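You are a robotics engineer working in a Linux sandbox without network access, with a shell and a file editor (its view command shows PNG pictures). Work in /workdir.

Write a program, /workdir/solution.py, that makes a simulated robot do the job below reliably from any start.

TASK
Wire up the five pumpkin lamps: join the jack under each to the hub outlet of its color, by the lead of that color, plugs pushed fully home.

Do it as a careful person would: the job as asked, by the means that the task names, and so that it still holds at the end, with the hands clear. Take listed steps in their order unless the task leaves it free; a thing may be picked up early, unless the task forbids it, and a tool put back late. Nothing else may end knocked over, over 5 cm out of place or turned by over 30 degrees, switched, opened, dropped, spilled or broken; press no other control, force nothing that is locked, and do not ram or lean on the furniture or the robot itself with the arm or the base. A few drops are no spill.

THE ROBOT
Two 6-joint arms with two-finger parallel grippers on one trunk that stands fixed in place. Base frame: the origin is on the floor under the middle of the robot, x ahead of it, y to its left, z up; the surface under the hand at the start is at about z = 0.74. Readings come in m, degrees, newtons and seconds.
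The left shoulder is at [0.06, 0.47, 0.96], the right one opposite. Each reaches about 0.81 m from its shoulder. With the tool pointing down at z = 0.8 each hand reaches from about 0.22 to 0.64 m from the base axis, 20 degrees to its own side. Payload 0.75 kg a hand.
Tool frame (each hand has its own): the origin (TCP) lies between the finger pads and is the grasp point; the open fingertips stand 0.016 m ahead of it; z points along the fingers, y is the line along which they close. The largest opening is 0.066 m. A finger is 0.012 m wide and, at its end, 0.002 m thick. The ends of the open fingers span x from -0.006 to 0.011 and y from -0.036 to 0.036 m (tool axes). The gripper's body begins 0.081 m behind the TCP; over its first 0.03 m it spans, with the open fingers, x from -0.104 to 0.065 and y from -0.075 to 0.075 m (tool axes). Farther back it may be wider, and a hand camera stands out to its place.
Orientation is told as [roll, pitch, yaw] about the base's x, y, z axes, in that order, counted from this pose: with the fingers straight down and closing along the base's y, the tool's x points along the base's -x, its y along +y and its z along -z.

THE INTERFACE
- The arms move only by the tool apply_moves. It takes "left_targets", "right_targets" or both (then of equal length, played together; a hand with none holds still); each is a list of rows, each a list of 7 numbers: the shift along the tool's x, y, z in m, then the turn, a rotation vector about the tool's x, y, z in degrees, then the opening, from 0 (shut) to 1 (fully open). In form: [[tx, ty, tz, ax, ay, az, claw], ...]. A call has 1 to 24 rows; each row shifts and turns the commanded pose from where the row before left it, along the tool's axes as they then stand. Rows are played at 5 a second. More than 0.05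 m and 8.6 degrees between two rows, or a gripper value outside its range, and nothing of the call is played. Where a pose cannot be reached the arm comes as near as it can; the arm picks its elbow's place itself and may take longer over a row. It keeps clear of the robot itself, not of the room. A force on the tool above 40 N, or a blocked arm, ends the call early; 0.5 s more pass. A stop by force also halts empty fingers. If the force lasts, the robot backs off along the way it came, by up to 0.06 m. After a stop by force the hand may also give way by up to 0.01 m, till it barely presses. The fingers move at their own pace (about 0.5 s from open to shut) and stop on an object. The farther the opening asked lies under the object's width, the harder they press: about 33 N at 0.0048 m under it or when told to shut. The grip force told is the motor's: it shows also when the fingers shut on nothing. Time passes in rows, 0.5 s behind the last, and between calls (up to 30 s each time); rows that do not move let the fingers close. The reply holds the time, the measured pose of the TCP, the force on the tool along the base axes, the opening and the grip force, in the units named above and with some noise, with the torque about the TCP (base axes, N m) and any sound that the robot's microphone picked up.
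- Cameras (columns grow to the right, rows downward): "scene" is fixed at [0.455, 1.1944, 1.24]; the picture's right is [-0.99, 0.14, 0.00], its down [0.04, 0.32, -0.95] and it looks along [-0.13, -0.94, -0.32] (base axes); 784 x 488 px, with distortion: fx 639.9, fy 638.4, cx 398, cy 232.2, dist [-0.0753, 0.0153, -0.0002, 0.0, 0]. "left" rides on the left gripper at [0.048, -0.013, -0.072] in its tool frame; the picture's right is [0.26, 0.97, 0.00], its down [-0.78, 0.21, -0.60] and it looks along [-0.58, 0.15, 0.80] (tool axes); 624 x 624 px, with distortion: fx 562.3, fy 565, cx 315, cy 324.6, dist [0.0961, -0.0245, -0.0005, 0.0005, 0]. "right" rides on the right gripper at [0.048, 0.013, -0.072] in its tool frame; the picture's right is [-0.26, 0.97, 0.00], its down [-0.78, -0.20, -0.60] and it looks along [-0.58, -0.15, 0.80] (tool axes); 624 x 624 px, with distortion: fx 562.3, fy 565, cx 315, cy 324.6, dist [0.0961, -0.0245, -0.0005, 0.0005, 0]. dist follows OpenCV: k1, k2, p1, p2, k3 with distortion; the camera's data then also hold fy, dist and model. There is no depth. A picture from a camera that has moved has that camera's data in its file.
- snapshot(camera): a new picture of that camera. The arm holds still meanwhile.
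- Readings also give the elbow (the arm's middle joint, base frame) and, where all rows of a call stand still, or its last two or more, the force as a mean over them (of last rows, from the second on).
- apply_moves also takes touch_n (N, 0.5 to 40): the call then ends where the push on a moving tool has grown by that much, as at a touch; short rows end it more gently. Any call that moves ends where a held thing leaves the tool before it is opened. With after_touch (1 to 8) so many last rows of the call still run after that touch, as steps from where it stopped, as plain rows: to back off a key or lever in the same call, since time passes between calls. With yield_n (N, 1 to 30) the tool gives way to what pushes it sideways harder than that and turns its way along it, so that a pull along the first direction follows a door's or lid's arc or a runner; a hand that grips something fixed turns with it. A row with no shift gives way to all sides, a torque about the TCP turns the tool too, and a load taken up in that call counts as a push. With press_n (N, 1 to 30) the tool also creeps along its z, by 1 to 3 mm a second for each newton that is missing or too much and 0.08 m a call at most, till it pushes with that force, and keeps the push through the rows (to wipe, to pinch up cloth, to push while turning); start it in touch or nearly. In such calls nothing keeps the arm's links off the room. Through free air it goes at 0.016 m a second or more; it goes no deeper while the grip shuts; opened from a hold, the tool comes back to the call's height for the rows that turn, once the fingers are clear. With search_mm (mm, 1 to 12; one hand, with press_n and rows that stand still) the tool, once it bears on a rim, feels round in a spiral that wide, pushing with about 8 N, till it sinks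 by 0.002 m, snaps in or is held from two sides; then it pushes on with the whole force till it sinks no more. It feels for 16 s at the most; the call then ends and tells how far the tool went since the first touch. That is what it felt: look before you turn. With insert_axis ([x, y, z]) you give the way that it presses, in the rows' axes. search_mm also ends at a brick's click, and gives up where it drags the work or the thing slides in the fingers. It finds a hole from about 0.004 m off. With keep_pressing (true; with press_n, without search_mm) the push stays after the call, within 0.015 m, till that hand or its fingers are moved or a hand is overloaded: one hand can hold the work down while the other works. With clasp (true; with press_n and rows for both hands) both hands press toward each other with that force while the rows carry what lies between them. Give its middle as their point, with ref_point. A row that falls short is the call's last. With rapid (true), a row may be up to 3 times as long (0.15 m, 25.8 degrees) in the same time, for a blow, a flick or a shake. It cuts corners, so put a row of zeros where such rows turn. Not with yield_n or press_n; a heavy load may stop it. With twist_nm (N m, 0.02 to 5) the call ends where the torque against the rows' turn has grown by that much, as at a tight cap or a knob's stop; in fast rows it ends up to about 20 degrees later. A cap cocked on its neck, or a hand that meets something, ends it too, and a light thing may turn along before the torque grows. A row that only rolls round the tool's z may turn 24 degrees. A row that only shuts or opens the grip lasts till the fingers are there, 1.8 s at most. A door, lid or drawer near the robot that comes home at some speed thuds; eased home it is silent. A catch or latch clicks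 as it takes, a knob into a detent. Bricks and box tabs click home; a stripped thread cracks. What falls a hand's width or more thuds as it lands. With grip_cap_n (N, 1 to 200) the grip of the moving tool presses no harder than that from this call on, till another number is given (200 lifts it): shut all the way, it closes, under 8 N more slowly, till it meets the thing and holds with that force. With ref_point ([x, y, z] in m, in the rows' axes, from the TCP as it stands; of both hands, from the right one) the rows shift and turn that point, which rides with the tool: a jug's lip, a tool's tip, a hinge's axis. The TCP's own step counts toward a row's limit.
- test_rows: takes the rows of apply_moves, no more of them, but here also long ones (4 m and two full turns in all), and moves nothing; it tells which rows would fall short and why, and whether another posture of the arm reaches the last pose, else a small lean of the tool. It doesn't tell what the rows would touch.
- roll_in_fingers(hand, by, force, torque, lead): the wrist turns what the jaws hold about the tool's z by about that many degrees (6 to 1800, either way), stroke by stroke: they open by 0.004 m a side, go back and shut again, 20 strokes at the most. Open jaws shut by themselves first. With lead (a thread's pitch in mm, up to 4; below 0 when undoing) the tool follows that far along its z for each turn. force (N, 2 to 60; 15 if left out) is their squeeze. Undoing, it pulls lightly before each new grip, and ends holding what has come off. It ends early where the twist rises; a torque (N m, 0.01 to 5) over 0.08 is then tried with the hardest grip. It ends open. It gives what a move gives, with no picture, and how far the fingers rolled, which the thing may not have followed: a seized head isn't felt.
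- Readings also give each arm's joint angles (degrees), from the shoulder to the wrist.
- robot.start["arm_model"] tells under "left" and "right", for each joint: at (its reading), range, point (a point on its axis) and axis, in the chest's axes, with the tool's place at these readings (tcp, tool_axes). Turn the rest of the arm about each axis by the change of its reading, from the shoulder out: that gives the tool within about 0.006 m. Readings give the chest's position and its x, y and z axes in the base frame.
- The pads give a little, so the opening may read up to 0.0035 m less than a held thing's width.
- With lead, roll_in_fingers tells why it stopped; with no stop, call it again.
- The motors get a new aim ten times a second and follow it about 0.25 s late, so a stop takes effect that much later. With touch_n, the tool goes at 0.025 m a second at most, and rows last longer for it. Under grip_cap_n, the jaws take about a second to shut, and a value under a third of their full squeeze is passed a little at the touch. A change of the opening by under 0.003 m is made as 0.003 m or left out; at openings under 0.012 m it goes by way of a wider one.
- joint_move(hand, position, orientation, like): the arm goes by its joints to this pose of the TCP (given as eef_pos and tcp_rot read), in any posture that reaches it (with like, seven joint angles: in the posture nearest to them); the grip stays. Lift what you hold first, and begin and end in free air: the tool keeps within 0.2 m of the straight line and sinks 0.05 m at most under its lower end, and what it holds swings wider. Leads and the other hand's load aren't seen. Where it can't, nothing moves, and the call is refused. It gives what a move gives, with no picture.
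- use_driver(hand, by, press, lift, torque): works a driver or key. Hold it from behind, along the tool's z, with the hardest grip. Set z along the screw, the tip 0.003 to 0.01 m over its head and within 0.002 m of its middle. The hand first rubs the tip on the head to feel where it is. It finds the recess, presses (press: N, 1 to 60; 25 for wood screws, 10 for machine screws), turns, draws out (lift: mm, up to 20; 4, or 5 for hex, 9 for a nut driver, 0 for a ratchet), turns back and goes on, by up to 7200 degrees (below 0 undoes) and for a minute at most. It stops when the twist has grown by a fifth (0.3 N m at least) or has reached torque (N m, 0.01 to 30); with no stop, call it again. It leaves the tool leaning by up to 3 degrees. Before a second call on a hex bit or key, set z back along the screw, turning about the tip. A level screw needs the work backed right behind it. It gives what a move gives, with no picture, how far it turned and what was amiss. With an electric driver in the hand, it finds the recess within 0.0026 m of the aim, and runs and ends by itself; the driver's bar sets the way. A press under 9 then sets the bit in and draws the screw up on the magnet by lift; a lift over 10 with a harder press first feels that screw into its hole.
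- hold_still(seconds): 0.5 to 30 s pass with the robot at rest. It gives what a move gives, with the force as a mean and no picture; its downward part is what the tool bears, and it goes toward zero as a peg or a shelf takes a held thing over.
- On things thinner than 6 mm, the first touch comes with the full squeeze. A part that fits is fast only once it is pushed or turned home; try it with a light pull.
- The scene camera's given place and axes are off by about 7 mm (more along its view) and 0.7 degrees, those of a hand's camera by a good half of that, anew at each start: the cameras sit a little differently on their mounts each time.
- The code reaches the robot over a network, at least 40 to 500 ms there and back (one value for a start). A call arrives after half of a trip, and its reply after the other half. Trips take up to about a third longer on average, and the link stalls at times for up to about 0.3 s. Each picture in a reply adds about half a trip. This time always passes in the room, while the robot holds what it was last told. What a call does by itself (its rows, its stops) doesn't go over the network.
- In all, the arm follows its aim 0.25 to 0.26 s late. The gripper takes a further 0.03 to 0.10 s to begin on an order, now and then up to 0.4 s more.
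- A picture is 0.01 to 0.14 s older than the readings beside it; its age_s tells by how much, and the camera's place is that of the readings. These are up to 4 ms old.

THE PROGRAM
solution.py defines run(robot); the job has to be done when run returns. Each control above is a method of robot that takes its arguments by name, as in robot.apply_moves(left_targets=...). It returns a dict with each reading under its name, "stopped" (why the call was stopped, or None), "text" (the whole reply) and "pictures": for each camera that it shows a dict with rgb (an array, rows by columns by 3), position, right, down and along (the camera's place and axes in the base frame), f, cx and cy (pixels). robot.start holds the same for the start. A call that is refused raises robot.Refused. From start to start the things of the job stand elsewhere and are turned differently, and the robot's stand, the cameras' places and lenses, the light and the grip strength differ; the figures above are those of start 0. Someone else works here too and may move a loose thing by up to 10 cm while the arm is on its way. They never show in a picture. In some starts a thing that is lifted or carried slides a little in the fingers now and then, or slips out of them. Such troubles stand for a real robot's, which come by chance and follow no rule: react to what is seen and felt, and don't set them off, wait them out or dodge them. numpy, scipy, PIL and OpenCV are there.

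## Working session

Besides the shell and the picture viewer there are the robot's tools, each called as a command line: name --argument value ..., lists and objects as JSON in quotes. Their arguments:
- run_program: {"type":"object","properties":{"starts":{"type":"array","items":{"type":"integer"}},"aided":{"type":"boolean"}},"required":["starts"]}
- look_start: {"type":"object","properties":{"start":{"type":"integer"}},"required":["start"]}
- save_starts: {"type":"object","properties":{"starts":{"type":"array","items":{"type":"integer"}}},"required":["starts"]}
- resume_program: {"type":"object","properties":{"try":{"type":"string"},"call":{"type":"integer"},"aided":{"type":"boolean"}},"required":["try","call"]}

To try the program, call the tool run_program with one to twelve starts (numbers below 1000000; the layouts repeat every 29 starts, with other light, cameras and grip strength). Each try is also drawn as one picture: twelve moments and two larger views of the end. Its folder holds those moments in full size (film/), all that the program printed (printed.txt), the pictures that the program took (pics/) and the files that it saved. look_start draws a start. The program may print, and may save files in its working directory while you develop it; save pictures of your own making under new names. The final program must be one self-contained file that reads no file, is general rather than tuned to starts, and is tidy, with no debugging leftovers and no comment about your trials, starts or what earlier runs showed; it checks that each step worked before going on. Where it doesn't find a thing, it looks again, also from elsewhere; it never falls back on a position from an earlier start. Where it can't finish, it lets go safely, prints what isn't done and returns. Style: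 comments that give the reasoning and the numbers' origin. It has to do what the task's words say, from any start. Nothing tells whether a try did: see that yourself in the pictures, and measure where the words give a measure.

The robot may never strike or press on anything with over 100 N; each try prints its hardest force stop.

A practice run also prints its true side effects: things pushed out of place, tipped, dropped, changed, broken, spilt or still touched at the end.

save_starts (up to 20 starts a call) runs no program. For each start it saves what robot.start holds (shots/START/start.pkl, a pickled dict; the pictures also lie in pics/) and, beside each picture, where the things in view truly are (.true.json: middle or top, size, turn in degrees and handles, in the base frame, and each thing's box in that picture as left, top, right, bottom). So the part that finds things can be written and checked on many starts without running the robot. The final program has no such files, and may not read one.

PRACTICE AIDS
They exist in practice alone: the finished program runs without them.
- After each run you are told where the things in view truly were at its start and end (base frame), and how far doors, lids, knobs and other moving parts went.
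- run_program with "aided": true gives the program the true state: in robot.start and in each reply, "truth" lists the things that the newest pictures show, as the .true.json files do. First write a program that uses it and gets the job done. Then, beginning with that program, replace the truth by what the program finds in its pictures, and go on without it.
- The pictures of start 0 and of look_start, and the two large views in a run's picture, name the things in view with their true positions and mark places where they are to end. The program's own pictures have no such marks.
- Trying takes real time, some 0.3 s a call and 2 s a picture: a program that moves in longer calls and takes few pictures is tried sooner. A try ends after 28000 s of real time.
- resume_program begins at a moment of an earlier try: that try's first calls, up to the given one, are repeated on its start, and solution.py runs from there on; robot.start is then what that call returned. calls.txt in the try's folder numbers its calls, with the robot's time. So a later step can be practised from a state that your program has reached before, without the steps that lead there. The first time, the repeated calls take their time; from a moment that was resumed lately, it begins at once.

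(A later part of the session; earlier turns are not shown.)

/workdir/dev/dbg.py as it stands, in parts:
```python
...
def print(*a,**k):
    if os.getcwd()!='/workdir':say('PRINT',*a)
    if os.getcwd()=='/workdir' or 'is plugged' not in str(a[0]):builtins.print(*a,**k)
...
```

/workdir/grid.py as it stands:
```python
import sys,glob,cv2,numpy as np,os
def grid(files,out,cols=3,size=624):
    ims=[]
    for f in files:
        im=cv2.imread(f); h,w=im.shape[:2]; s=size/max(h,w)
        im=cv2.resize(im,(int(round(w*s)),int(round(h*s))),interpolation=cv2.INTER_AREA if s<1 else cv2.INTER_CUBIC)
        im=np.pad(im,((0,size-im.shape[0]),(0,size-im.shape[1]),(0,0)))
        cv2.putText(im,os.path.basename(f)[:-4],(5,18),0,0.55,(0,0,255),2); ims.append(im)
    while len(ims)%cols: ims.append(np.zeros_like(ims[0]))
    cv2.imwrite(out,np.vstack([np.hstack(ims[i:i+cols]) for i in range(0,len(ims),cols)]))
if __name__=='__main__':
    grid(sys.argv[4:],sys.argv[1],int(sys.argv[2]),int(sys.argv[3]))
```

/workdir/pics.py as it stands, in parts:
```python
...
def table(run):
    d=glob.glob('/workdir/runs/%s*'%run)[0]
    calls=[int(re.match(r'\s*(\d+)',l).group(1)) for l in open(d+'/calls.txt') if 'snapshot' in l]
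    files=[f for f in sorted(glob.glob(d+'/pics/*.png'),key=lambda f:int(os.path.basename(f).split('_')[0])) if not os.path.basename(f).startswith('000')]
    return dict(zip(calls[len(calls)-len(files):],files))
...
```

View /workdir/runs/034_start72/film.png

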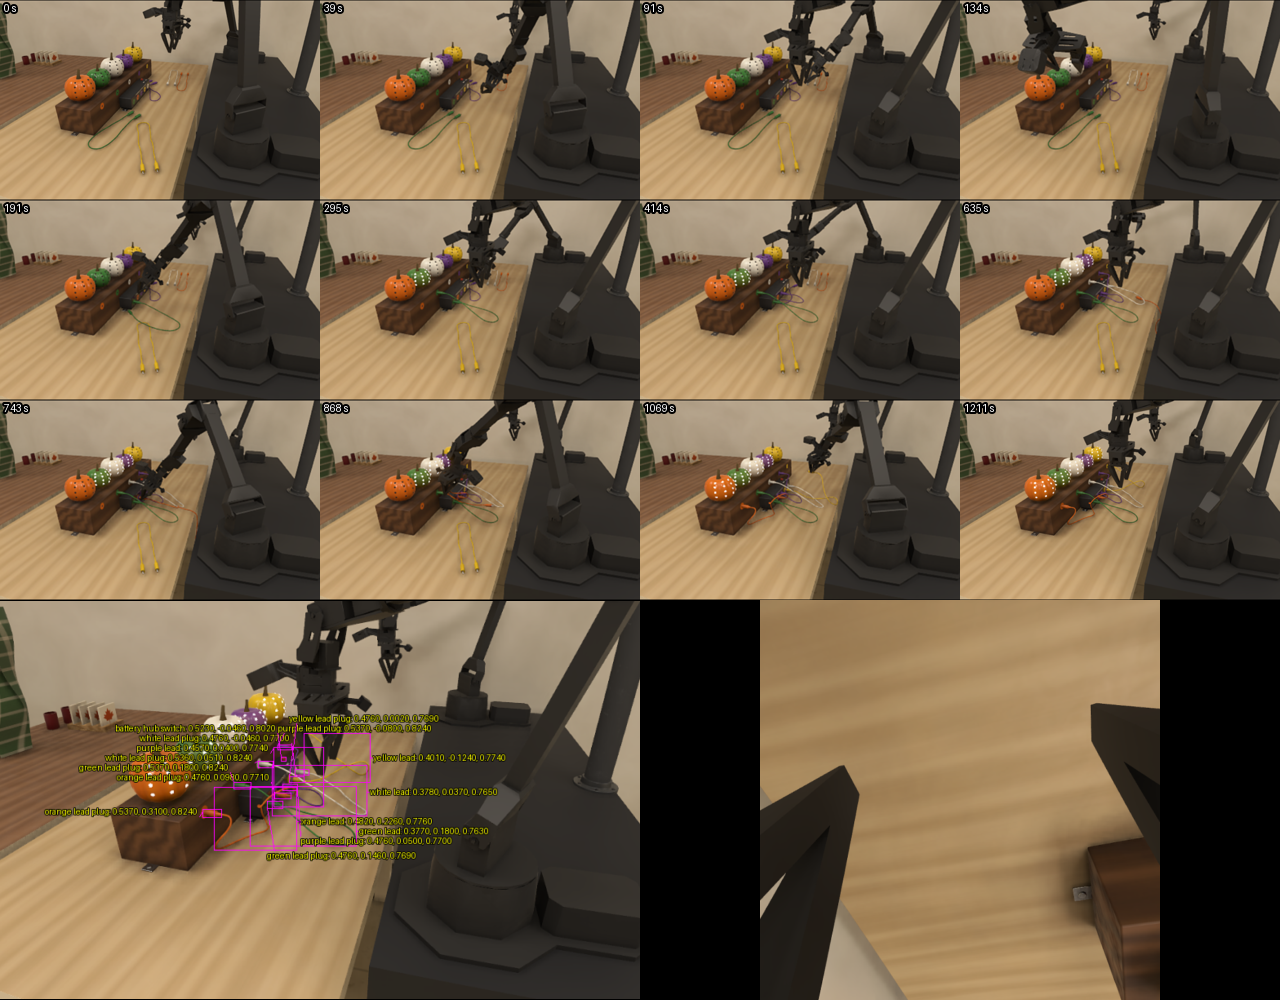

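View /workdir/runs/034_start75/film.png

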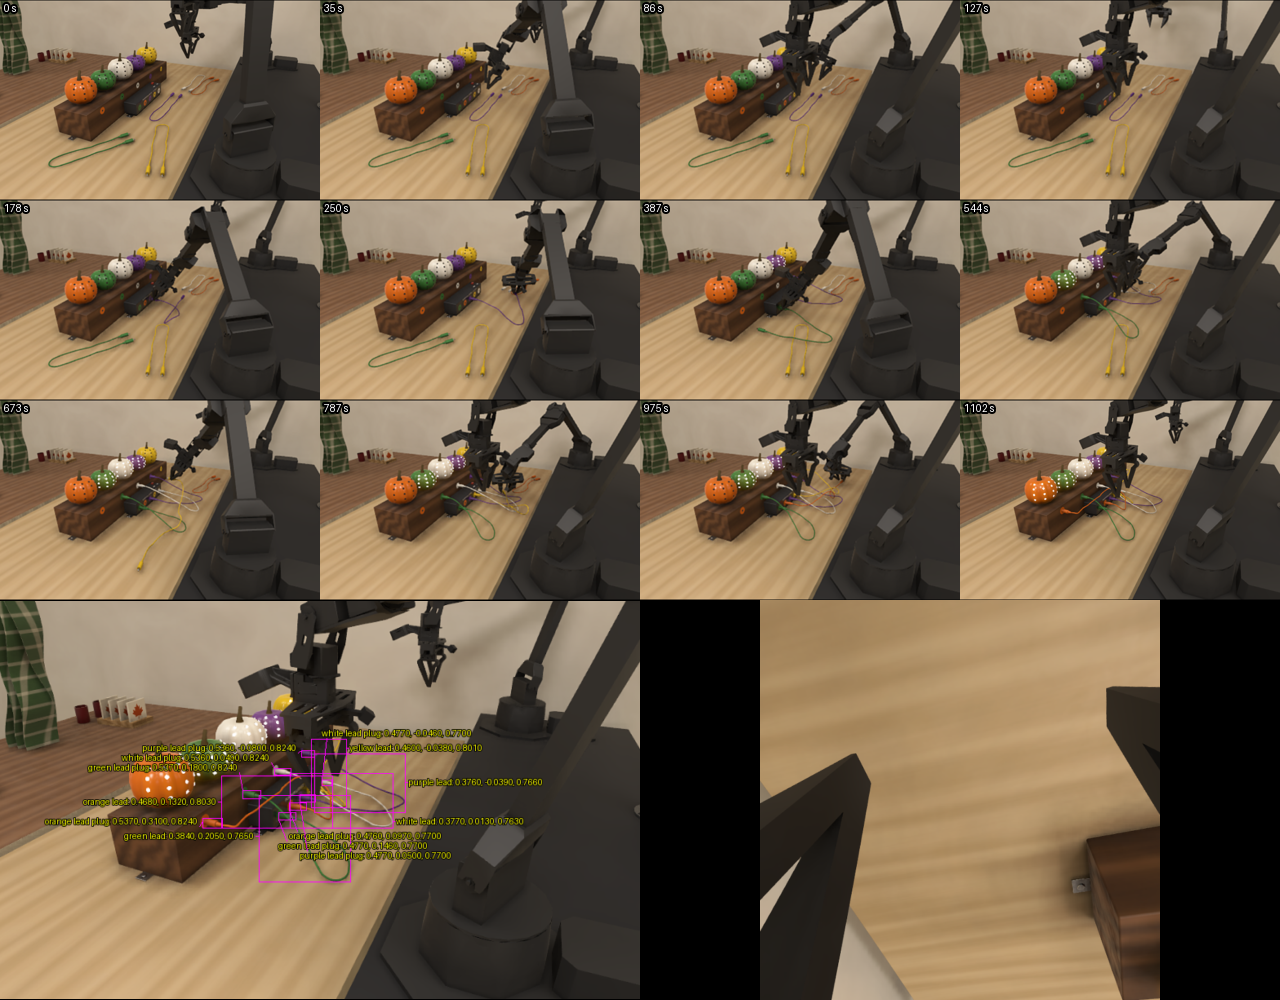

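```bash
cd /workdir && cp solution.py final_034.py && cat pics.py && for s in 72 75; do ls runs/034_start$s runs/034_start$s/film; ls runs/034_start$s/pics | grep png | tail -22 | tr '\n' ' '; echo; done
```

```text
"""pics.py RUN COLS SIZE call... : montage of the snapshots at (or just before) these calls"""
import sys,glob,re,os
from grid import grid
def table(run):
    d=glob.glob('/workdir/runs/%s*'%run)[0]
    calls=[int(re.match(r'\s*(\d+)',l).group(1)) for l in open(d+'/calls.txt') if 'snapshot' in l]
    files=[f for f in sorted(glob.glob(d+'/pics/*.png'),key=lambda f:int(os.path.basename(f).split('_')[0])) if not os.path.basename(f).startswith('000')]
    return dict(zip(calls[len(calls)-len(files):],files))
def at(run,call):
    t=table(run);return t[max(c for c in t if c<=int(call))]
if __name__=='__main__':
    grid([at(sys.argv[1],c) for c in sys.argv[4:]],'/workdir/viz/g.png',int(sys.argv[2]),int(sys.argv[3]))
runs/034_start72:
calls.txt
film
film.png
pics
printed.txt
solution.py

runs/034_start72/film:
00_0s.png
01_39s.png
02_91s.png
03_134s.png
04_191s.png
05_295s.png
06_414s.png
07_635s.png
08_743s.png
09_868s.png
10_1069s.png
11_1211s.png
796_left.png 799_left.png 802_left.png 806_right.png 811_left.png 830_right.png 834_right.png 842_right.png 846_right.png 872_right.png 875_right.png 904_right.png 907_right.png 910_right.png 913_right.png 916_right.png 920_right.png 923_right.png 926_right.png 929_right.png 933_left.png 936_left.png 
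runs/034_start75:
calls.txt
film
film.png
pics
printed.txt
solution.py

runs/034_start75/film:
00_0s.png
01_35s.png
02_86s.png
03_127s.png
04_178s.png
05_250s.png
06_387s.png
07_544s.png
08_673s.png
09_787s.png
10_975s.png
11_1102s.png
698_left.png 703_right.png 707_right.png 711_right.png 715_left.png 719_right.png 723_right.png 738_left.png 742_left.png 748_left.png 752_left.png 779_left.png 782_left.png 785_left.png 788_left.png 791_left.png 794_left.png 798_right.png 802_right.png 805_right.png 809_left.png 812_left.png 
```

```bash
cd /workdir && python3 - <<'E'
from grid import grid
a=['runs/034_start72/pics/%s.png'%n for n in '904_right 907_right 910_right 913_right 916_right 920_right 923_right 926_right 929_right 933_left 936_left'.split()]
b=['runs/034_start75/pics/%s.png'%n for n in '779_left 782_left 785_left 788_left 791_left 794_left 798_right 802_right 805_right 809_left 812_left'.split()]
grid(a,'viz/g72.png',4,400);grid(b,'viz/g75.png',4,400)
E
```

```text
(no output)
```

View /workdir/viz/g72.png

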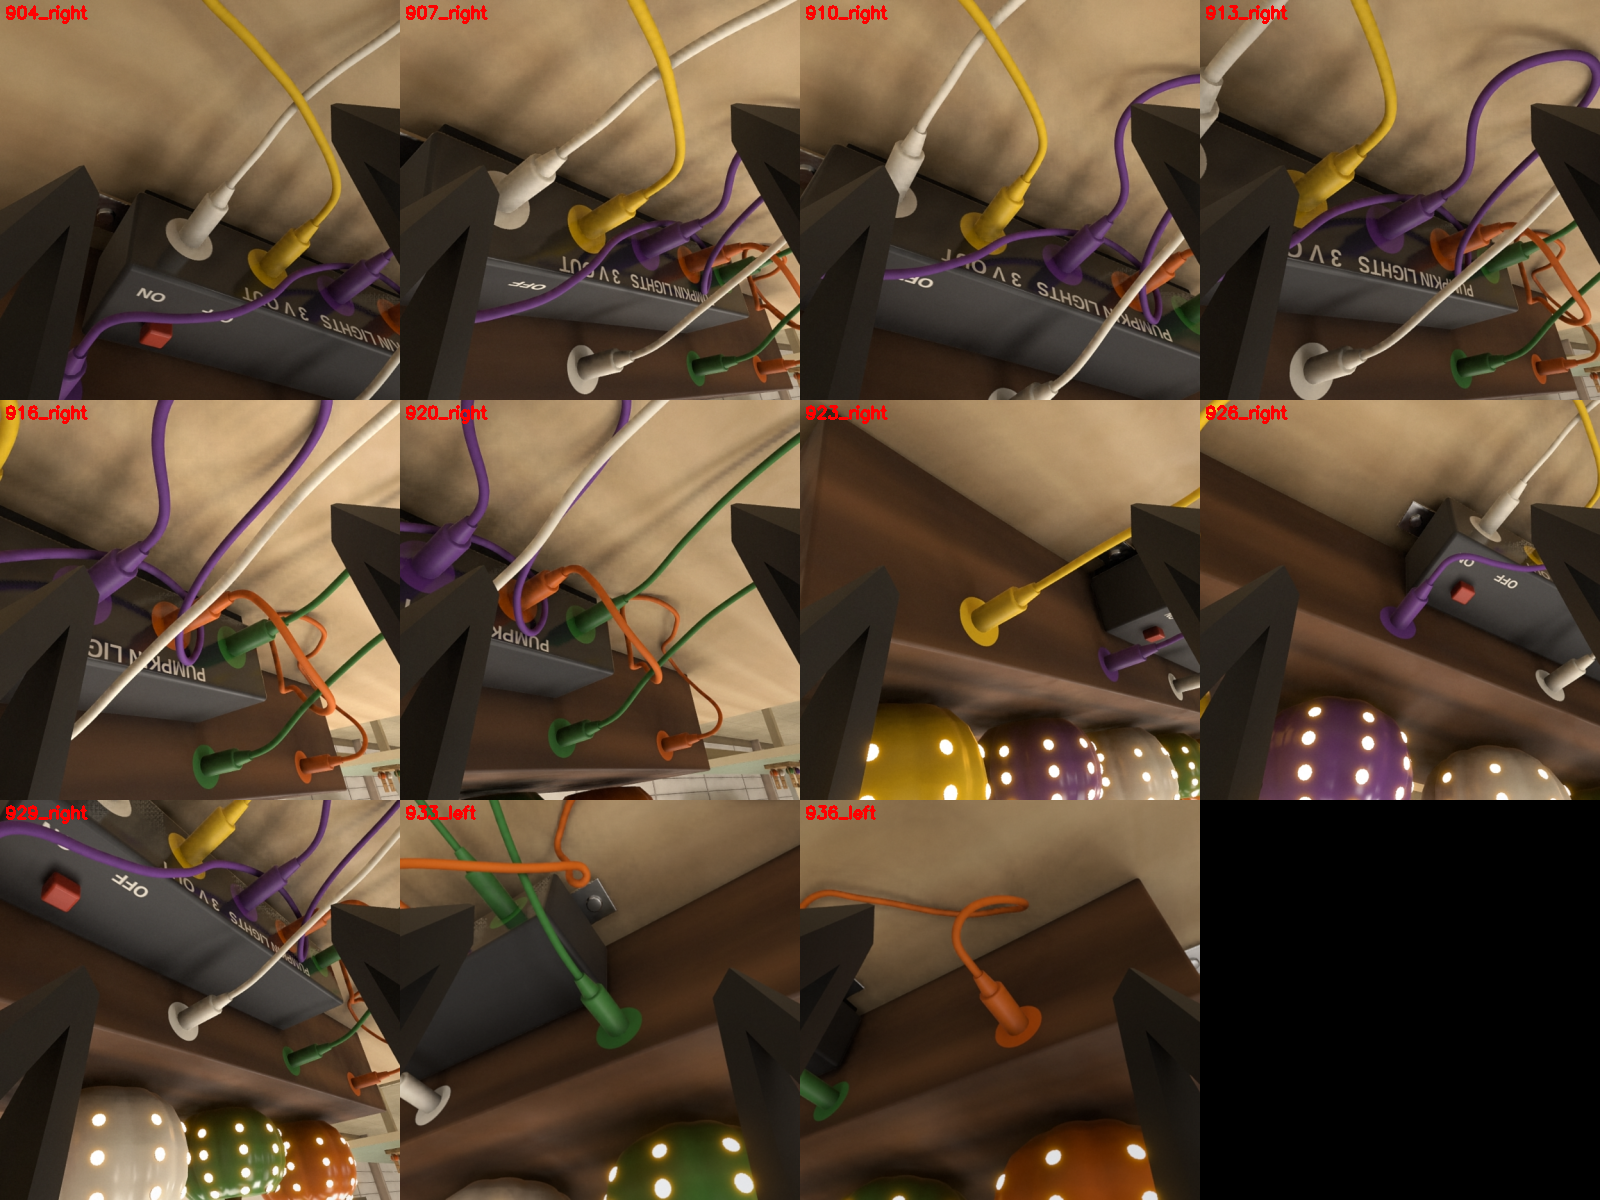

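View /workdir/viz/g75.png

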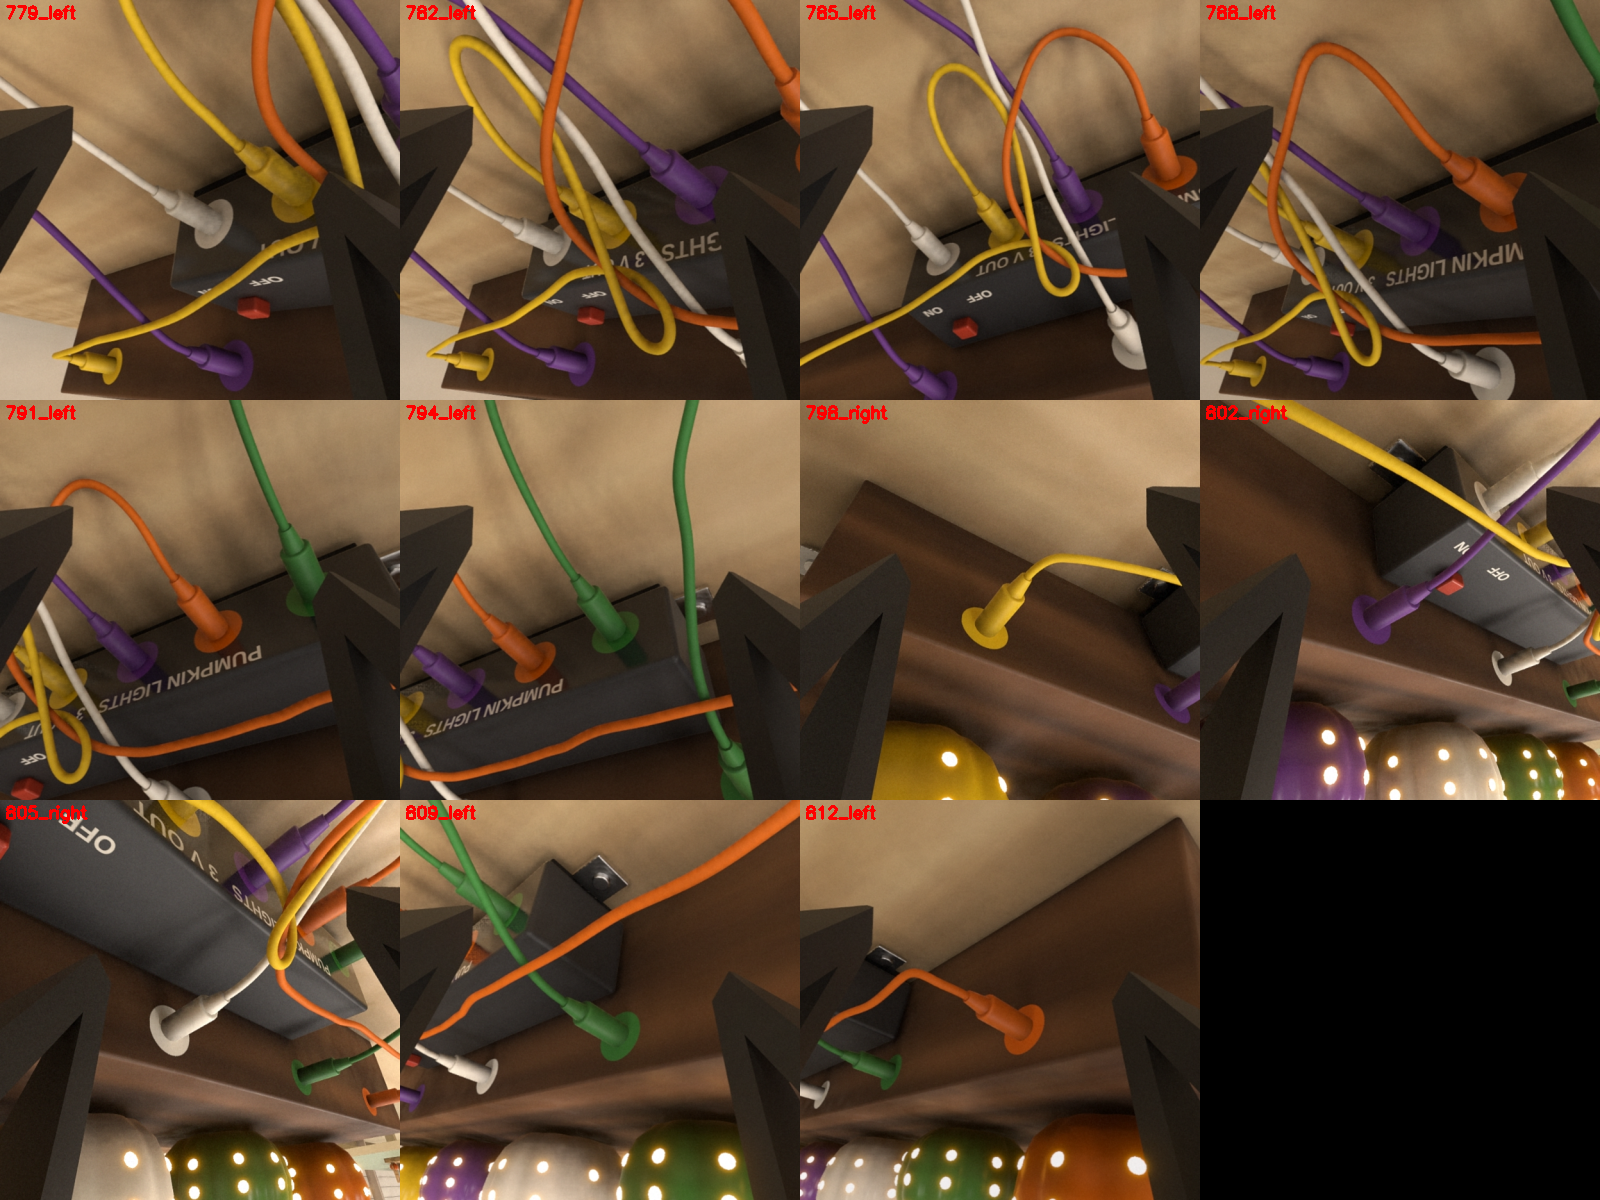

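```bash
cd /workdir && head -c 900 runs/034_start70/calls.txt; echo; for s in 66 67 68 69 70 71 72 73 74 75 76 77; do echo "== $s: $(grep -ciE 'thud' runs/034_start$s/calls.txt) thud, $(grep -ciE 'pop' runs/034_start$s/calls.txt) pop, $(grep -ciE 'stopped' runs/034_start$s/calls.txt) stopped"; done; grep -niE 'stopped|thud|pop' runs/034_start*/calls.txt | cut -c1-260 | head -30; cmp solution.py runs/034_start70/solution.py && echo same
```

```text
1 2.1 s apply_moves
2 4.3 s apply_moves
3 6.2 s apply_moves
4 7.4 s apply_moves
5 8.3 s apply_moves
6 8.6 s snapshot
7 10.5 s apply_moves
8 11.7 s apply_moves
9 12.6 s apply_moves
10 12.8 s snapshot
11 16.2 s apply_moves
12 17.1 s apply_moves
13 17.4 s snapshot
14 19.5 s apply_moves
15 20.4 s apply_moves
16 20.6 s snapshot
17 23.2 s apply_moves
18 24.1 s apply_moves
19 24.4 s snapshot
20 26.6 s apply_moves
21 27.5 s apply_moves
22 27.7 s snapshot
23 30.4 s apply_moves
24 31.3 s apply_moves
25 31.6 s snapshot
26 36.4 s apply_moves
27 37.4 s apply_moves
28 37.6 s snapshot
29 40.2 s apply_moves
30 41.1 s apply_moves
31 41.4 s snapshot
32 44.6 s apply_moves
33 45.6 s apply_moves
34 45.8 s snapshot
35 49.5 s apply_moves
36 50.5 s apply_moves
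37 50.7 s snapshot
38 53.9 s apply_moves
39 54.9 s apply_moves
40 55.1 s snapshot
41 58.1 s apply_moves
42 59.0 s apply_moves
43 59.3 s snapshot
44 62.5 
== 66: 0 thud, 0 pop, 0 stopped
== 67: 0 thud, 0 pop, 0 stopped
== 68: 0 thud, 0 pop, 0 stopped
== 69: 0 thud, 0 pop, 0 stopped
== 70: 0 thud, 0 pop, 0 stopped
== 71: 0 thud, 0 pop, 0 stopped
== 72: 0 thud, 0 pop, 0 stopped
== 73: 0 thud, 0 pop, 0 stopped
== 74: 0 thud, 0 pop, 0 stopped
== 75: 0 thud, 0 pop, 0 stopped
== 76: 0 thud, 0 pop, 0 stopped
== 77: 0 thud, 0 pop, 0 stopped
same
```

View /workdir/runs/034_start70/film.png

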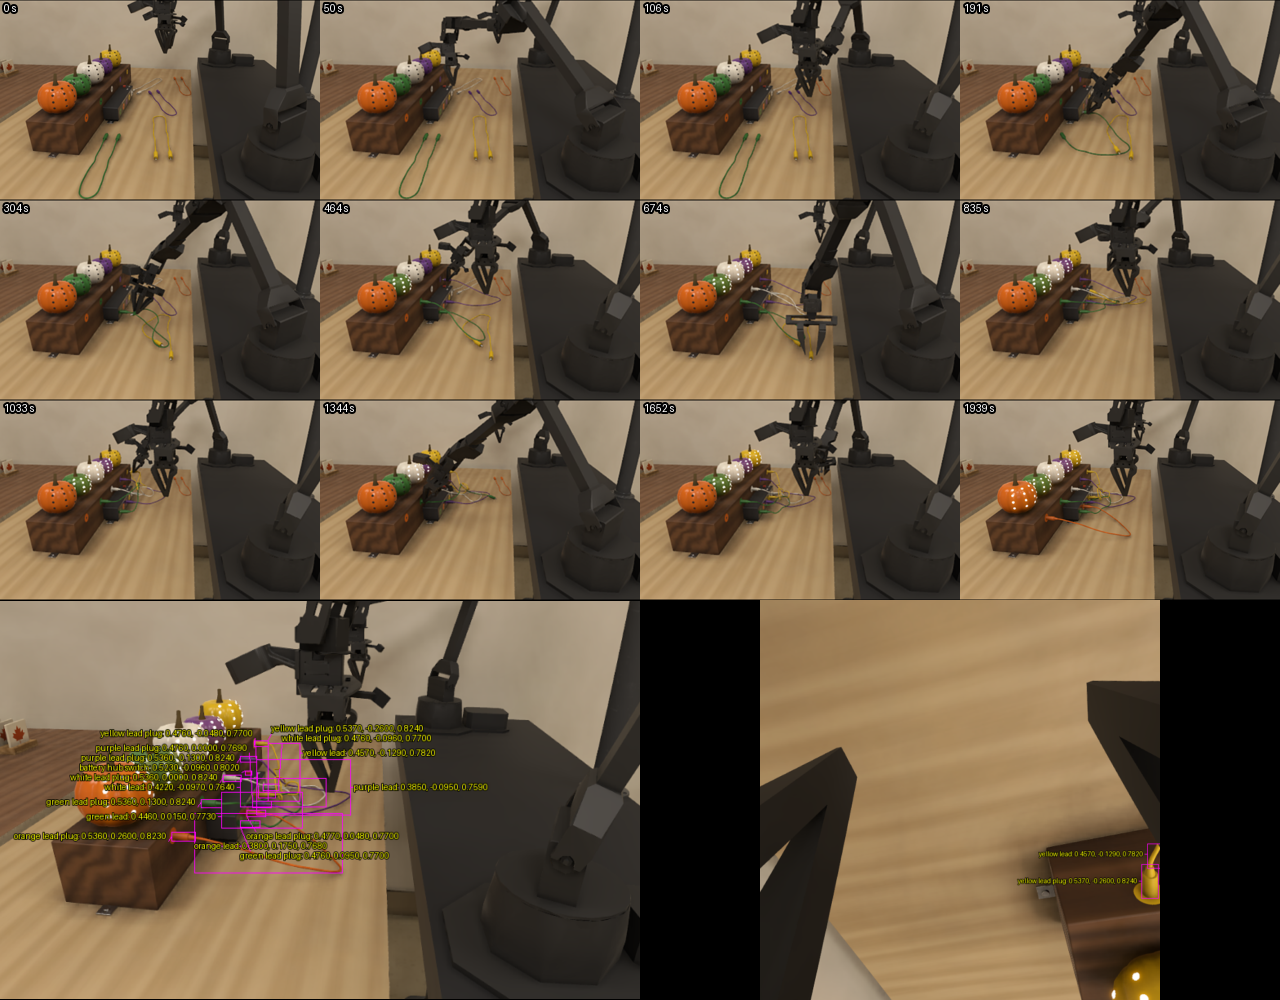

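```bash
cd /workdir && python3 - <<'E'
import re
from pics import table
from grid import grid
for run,lo,hi,out in (('034_start70',800,1180,'viz/g70.png'),('034_start68',880,1130,'viz/g68.png')):
    times={int(l.split()[0]):float(l.split()[1]) for l in open('runs/%s/calls.txt'%run) if re.match(r'\d+ ',l)}
    t=table(run)
    sel=[(times[c],f) for c,f in t.items() if lo<=times[c]<=hi]
    print(run,len(sel),[(round(a),f.split('/')[-1]) for a,f in sel])
    step=max(1,len(sel)//20+ (len(sel)%20>0))
    grid([f for _,f in sel[::step]],out,5,320)
E
```

```text
034_start70 46 [(807, '583_left.png'), (818, '588_right.png'), (830, '598_right.png'), (844, '605_right.png'), (848, '608_right.png'), (851, '611_right.png'), (860, '615_left.png'), (864, '618_left.png'), (868, '621_left.png'), (873, '624_left.png'), (887, '631_right.png'), (897, '636_right.png'), (912, '640_right.png'), (916, '643_right.png'), (920, '646_right.png'), (929, '650_left.png'), (934, '654_left.png'), (938, '657_left.png'), (943, '660_left.png'), (946, '663_left.png'), (950, '666_left.png'), (956, '670_right.png'), (959, '673_right.png'), (963, '676_right.png'), (989, '691_right.png'), (998, '695_right.png'), (1004, '698_right.png'), (1018, '706_right.png'), (1026, '710_right.png'), (1063, '741_right.png'), (1066, '744_right.png'), (1070, '747_right.png'), (1074, '750_right.png'), (1079, '753_right.png'), (1083, '756_right.png'), (1087, '760_right.png'), (1091, '763_right.png'), (1094, '766_right.png'), (1101, '770_left.png'), (1105, '773_left.png'), (1141, '802_left.png'), (1148, '806_left.png'), (1152, '809_left.png'), (1156, '812_left.png'), (1164, '816_right.png'), (1171, '820_right.png')]
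034_start68 21 [(908, '732_left.png'), (916, '736_left.png'), (925, '740_right.png'), (936, '745_left.png'), (967, '763_left.png'), (971, '766_left.png'), (974, '769_left.png'), (978, '772_left.png'), (985, '776_right.png'), (988, '779_right.png'), (994, '783_left.png'), (997, '786_left.png'), (1028, '816_left.png'), (1035, '819_left.png'), (1046, '824_right.png'), (1052, '827_right.png'), (1059, '834_right.png'), (1067, '838_right.png'), (1106, '873_right.png'), (1114, '878_left.png'), (1121, '882_right.png')]
```

View /workdir/viz/g70.png

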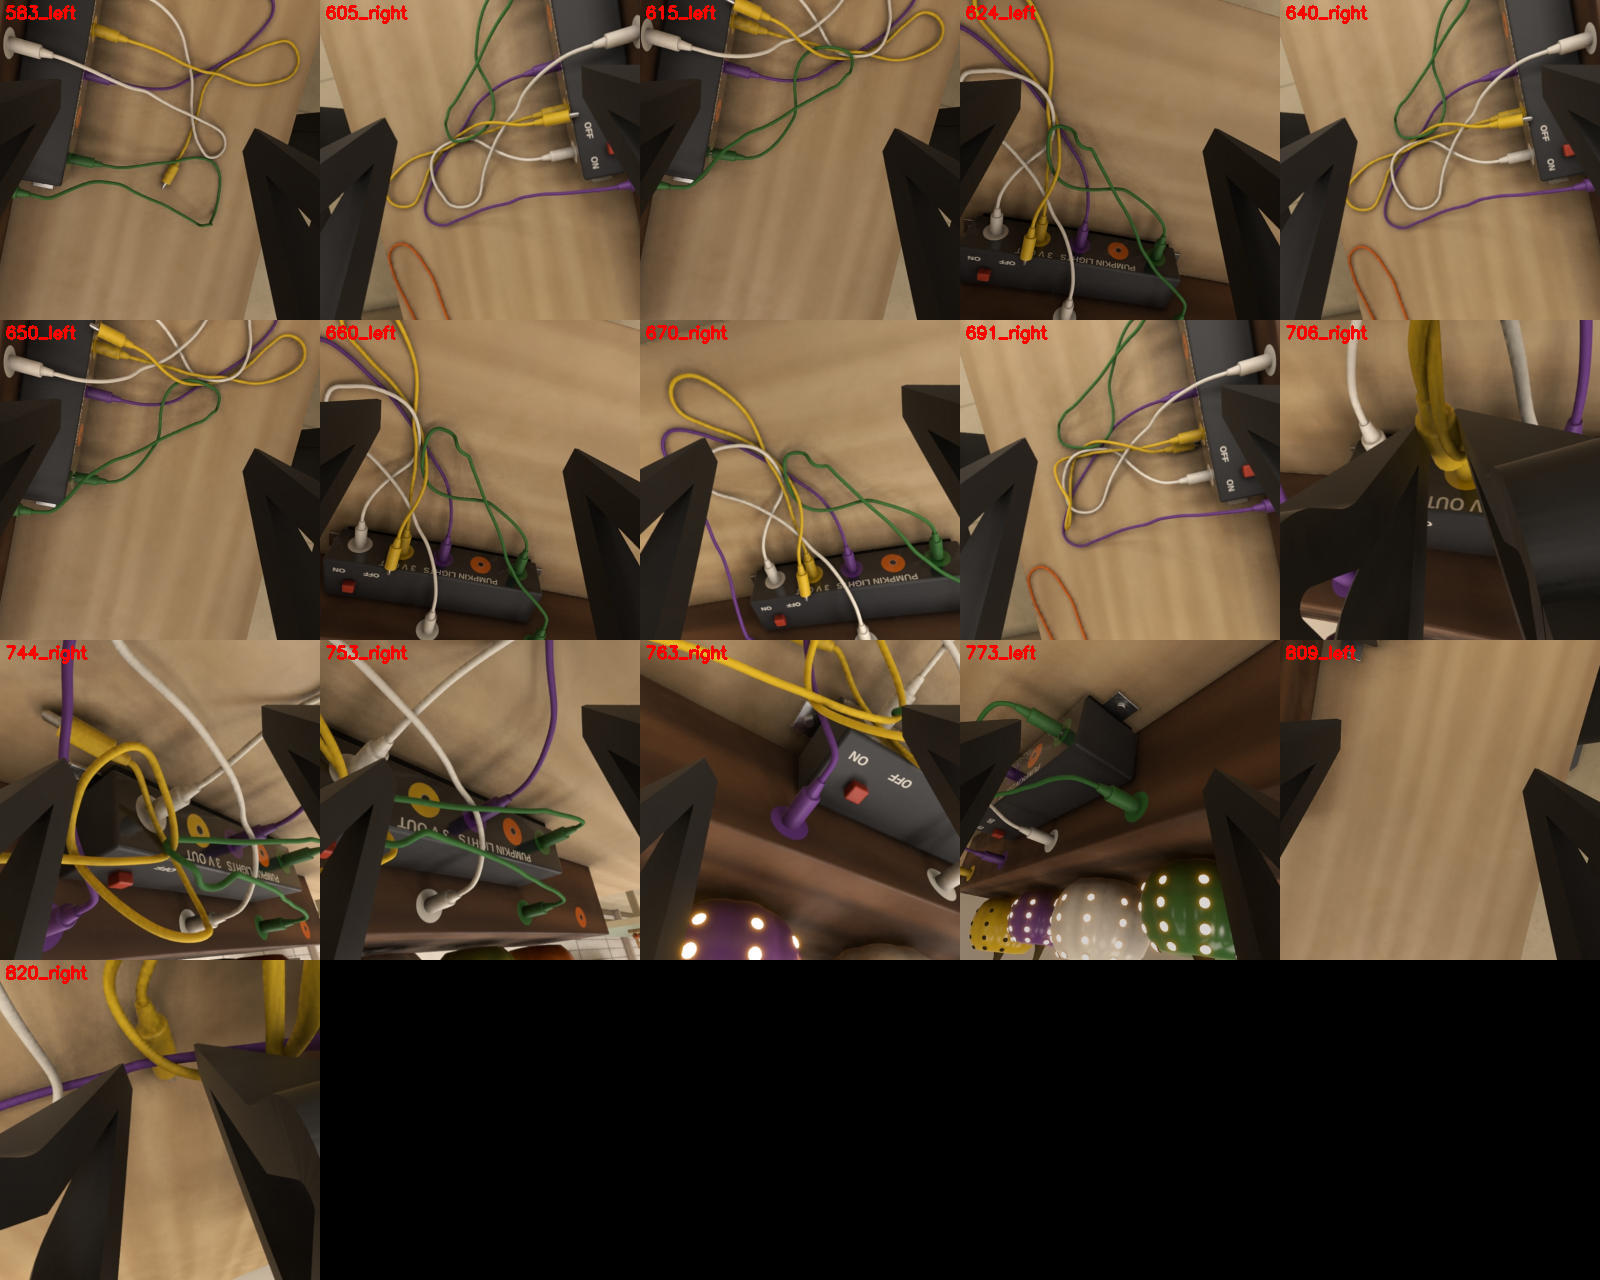

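View /workdir/viz/g68.png

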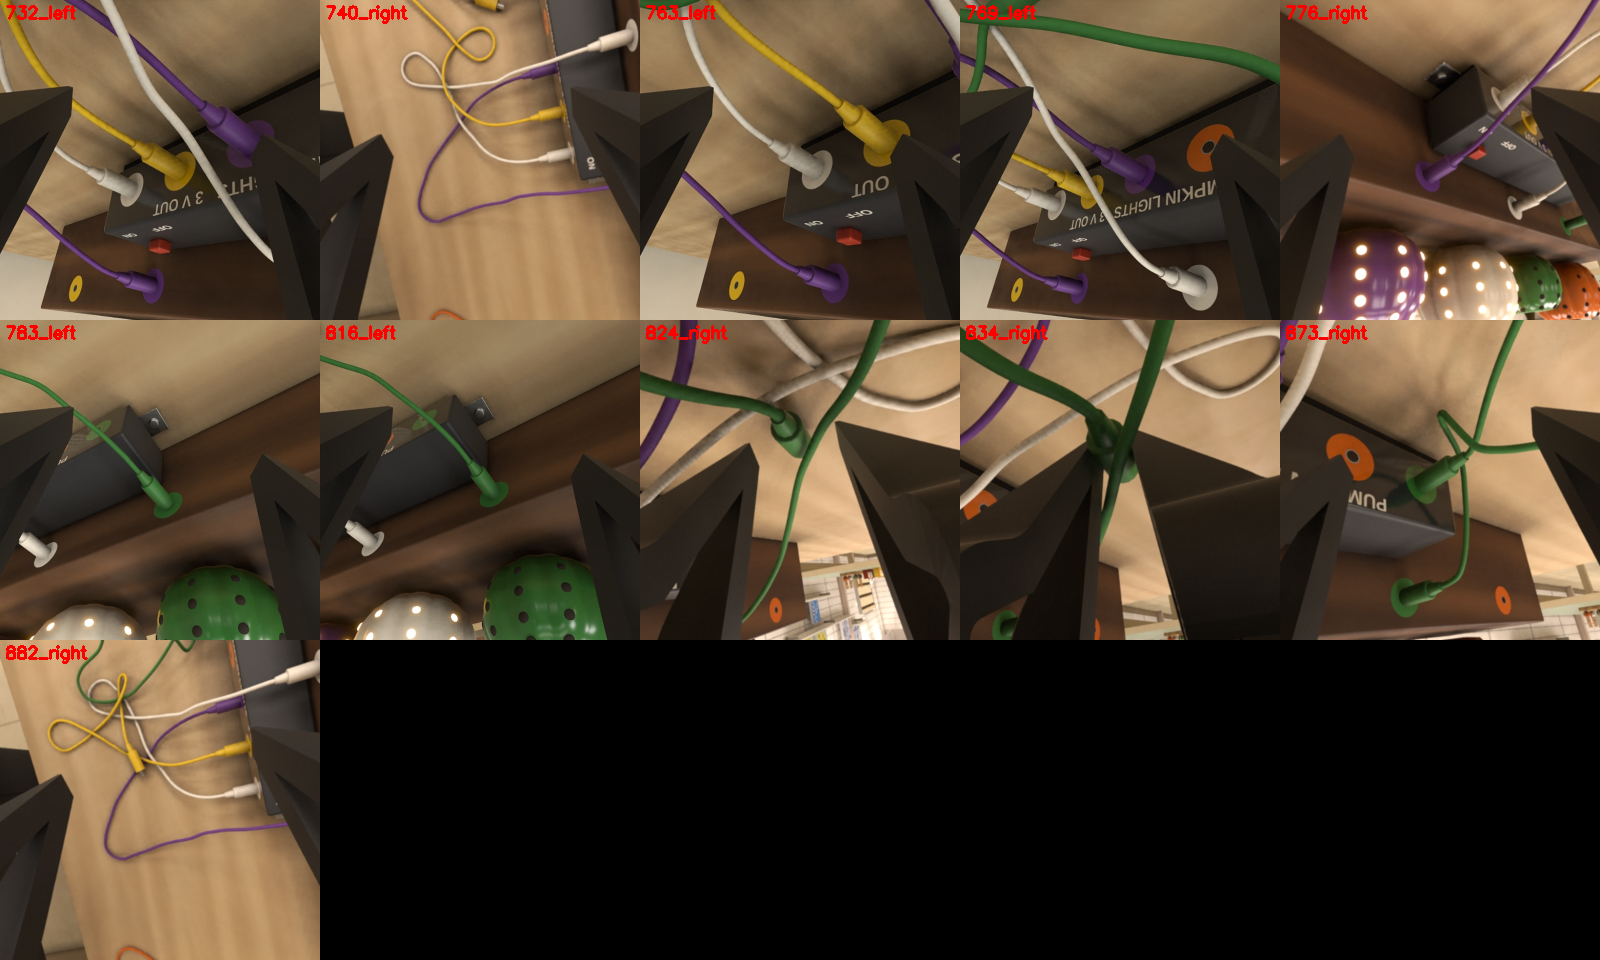

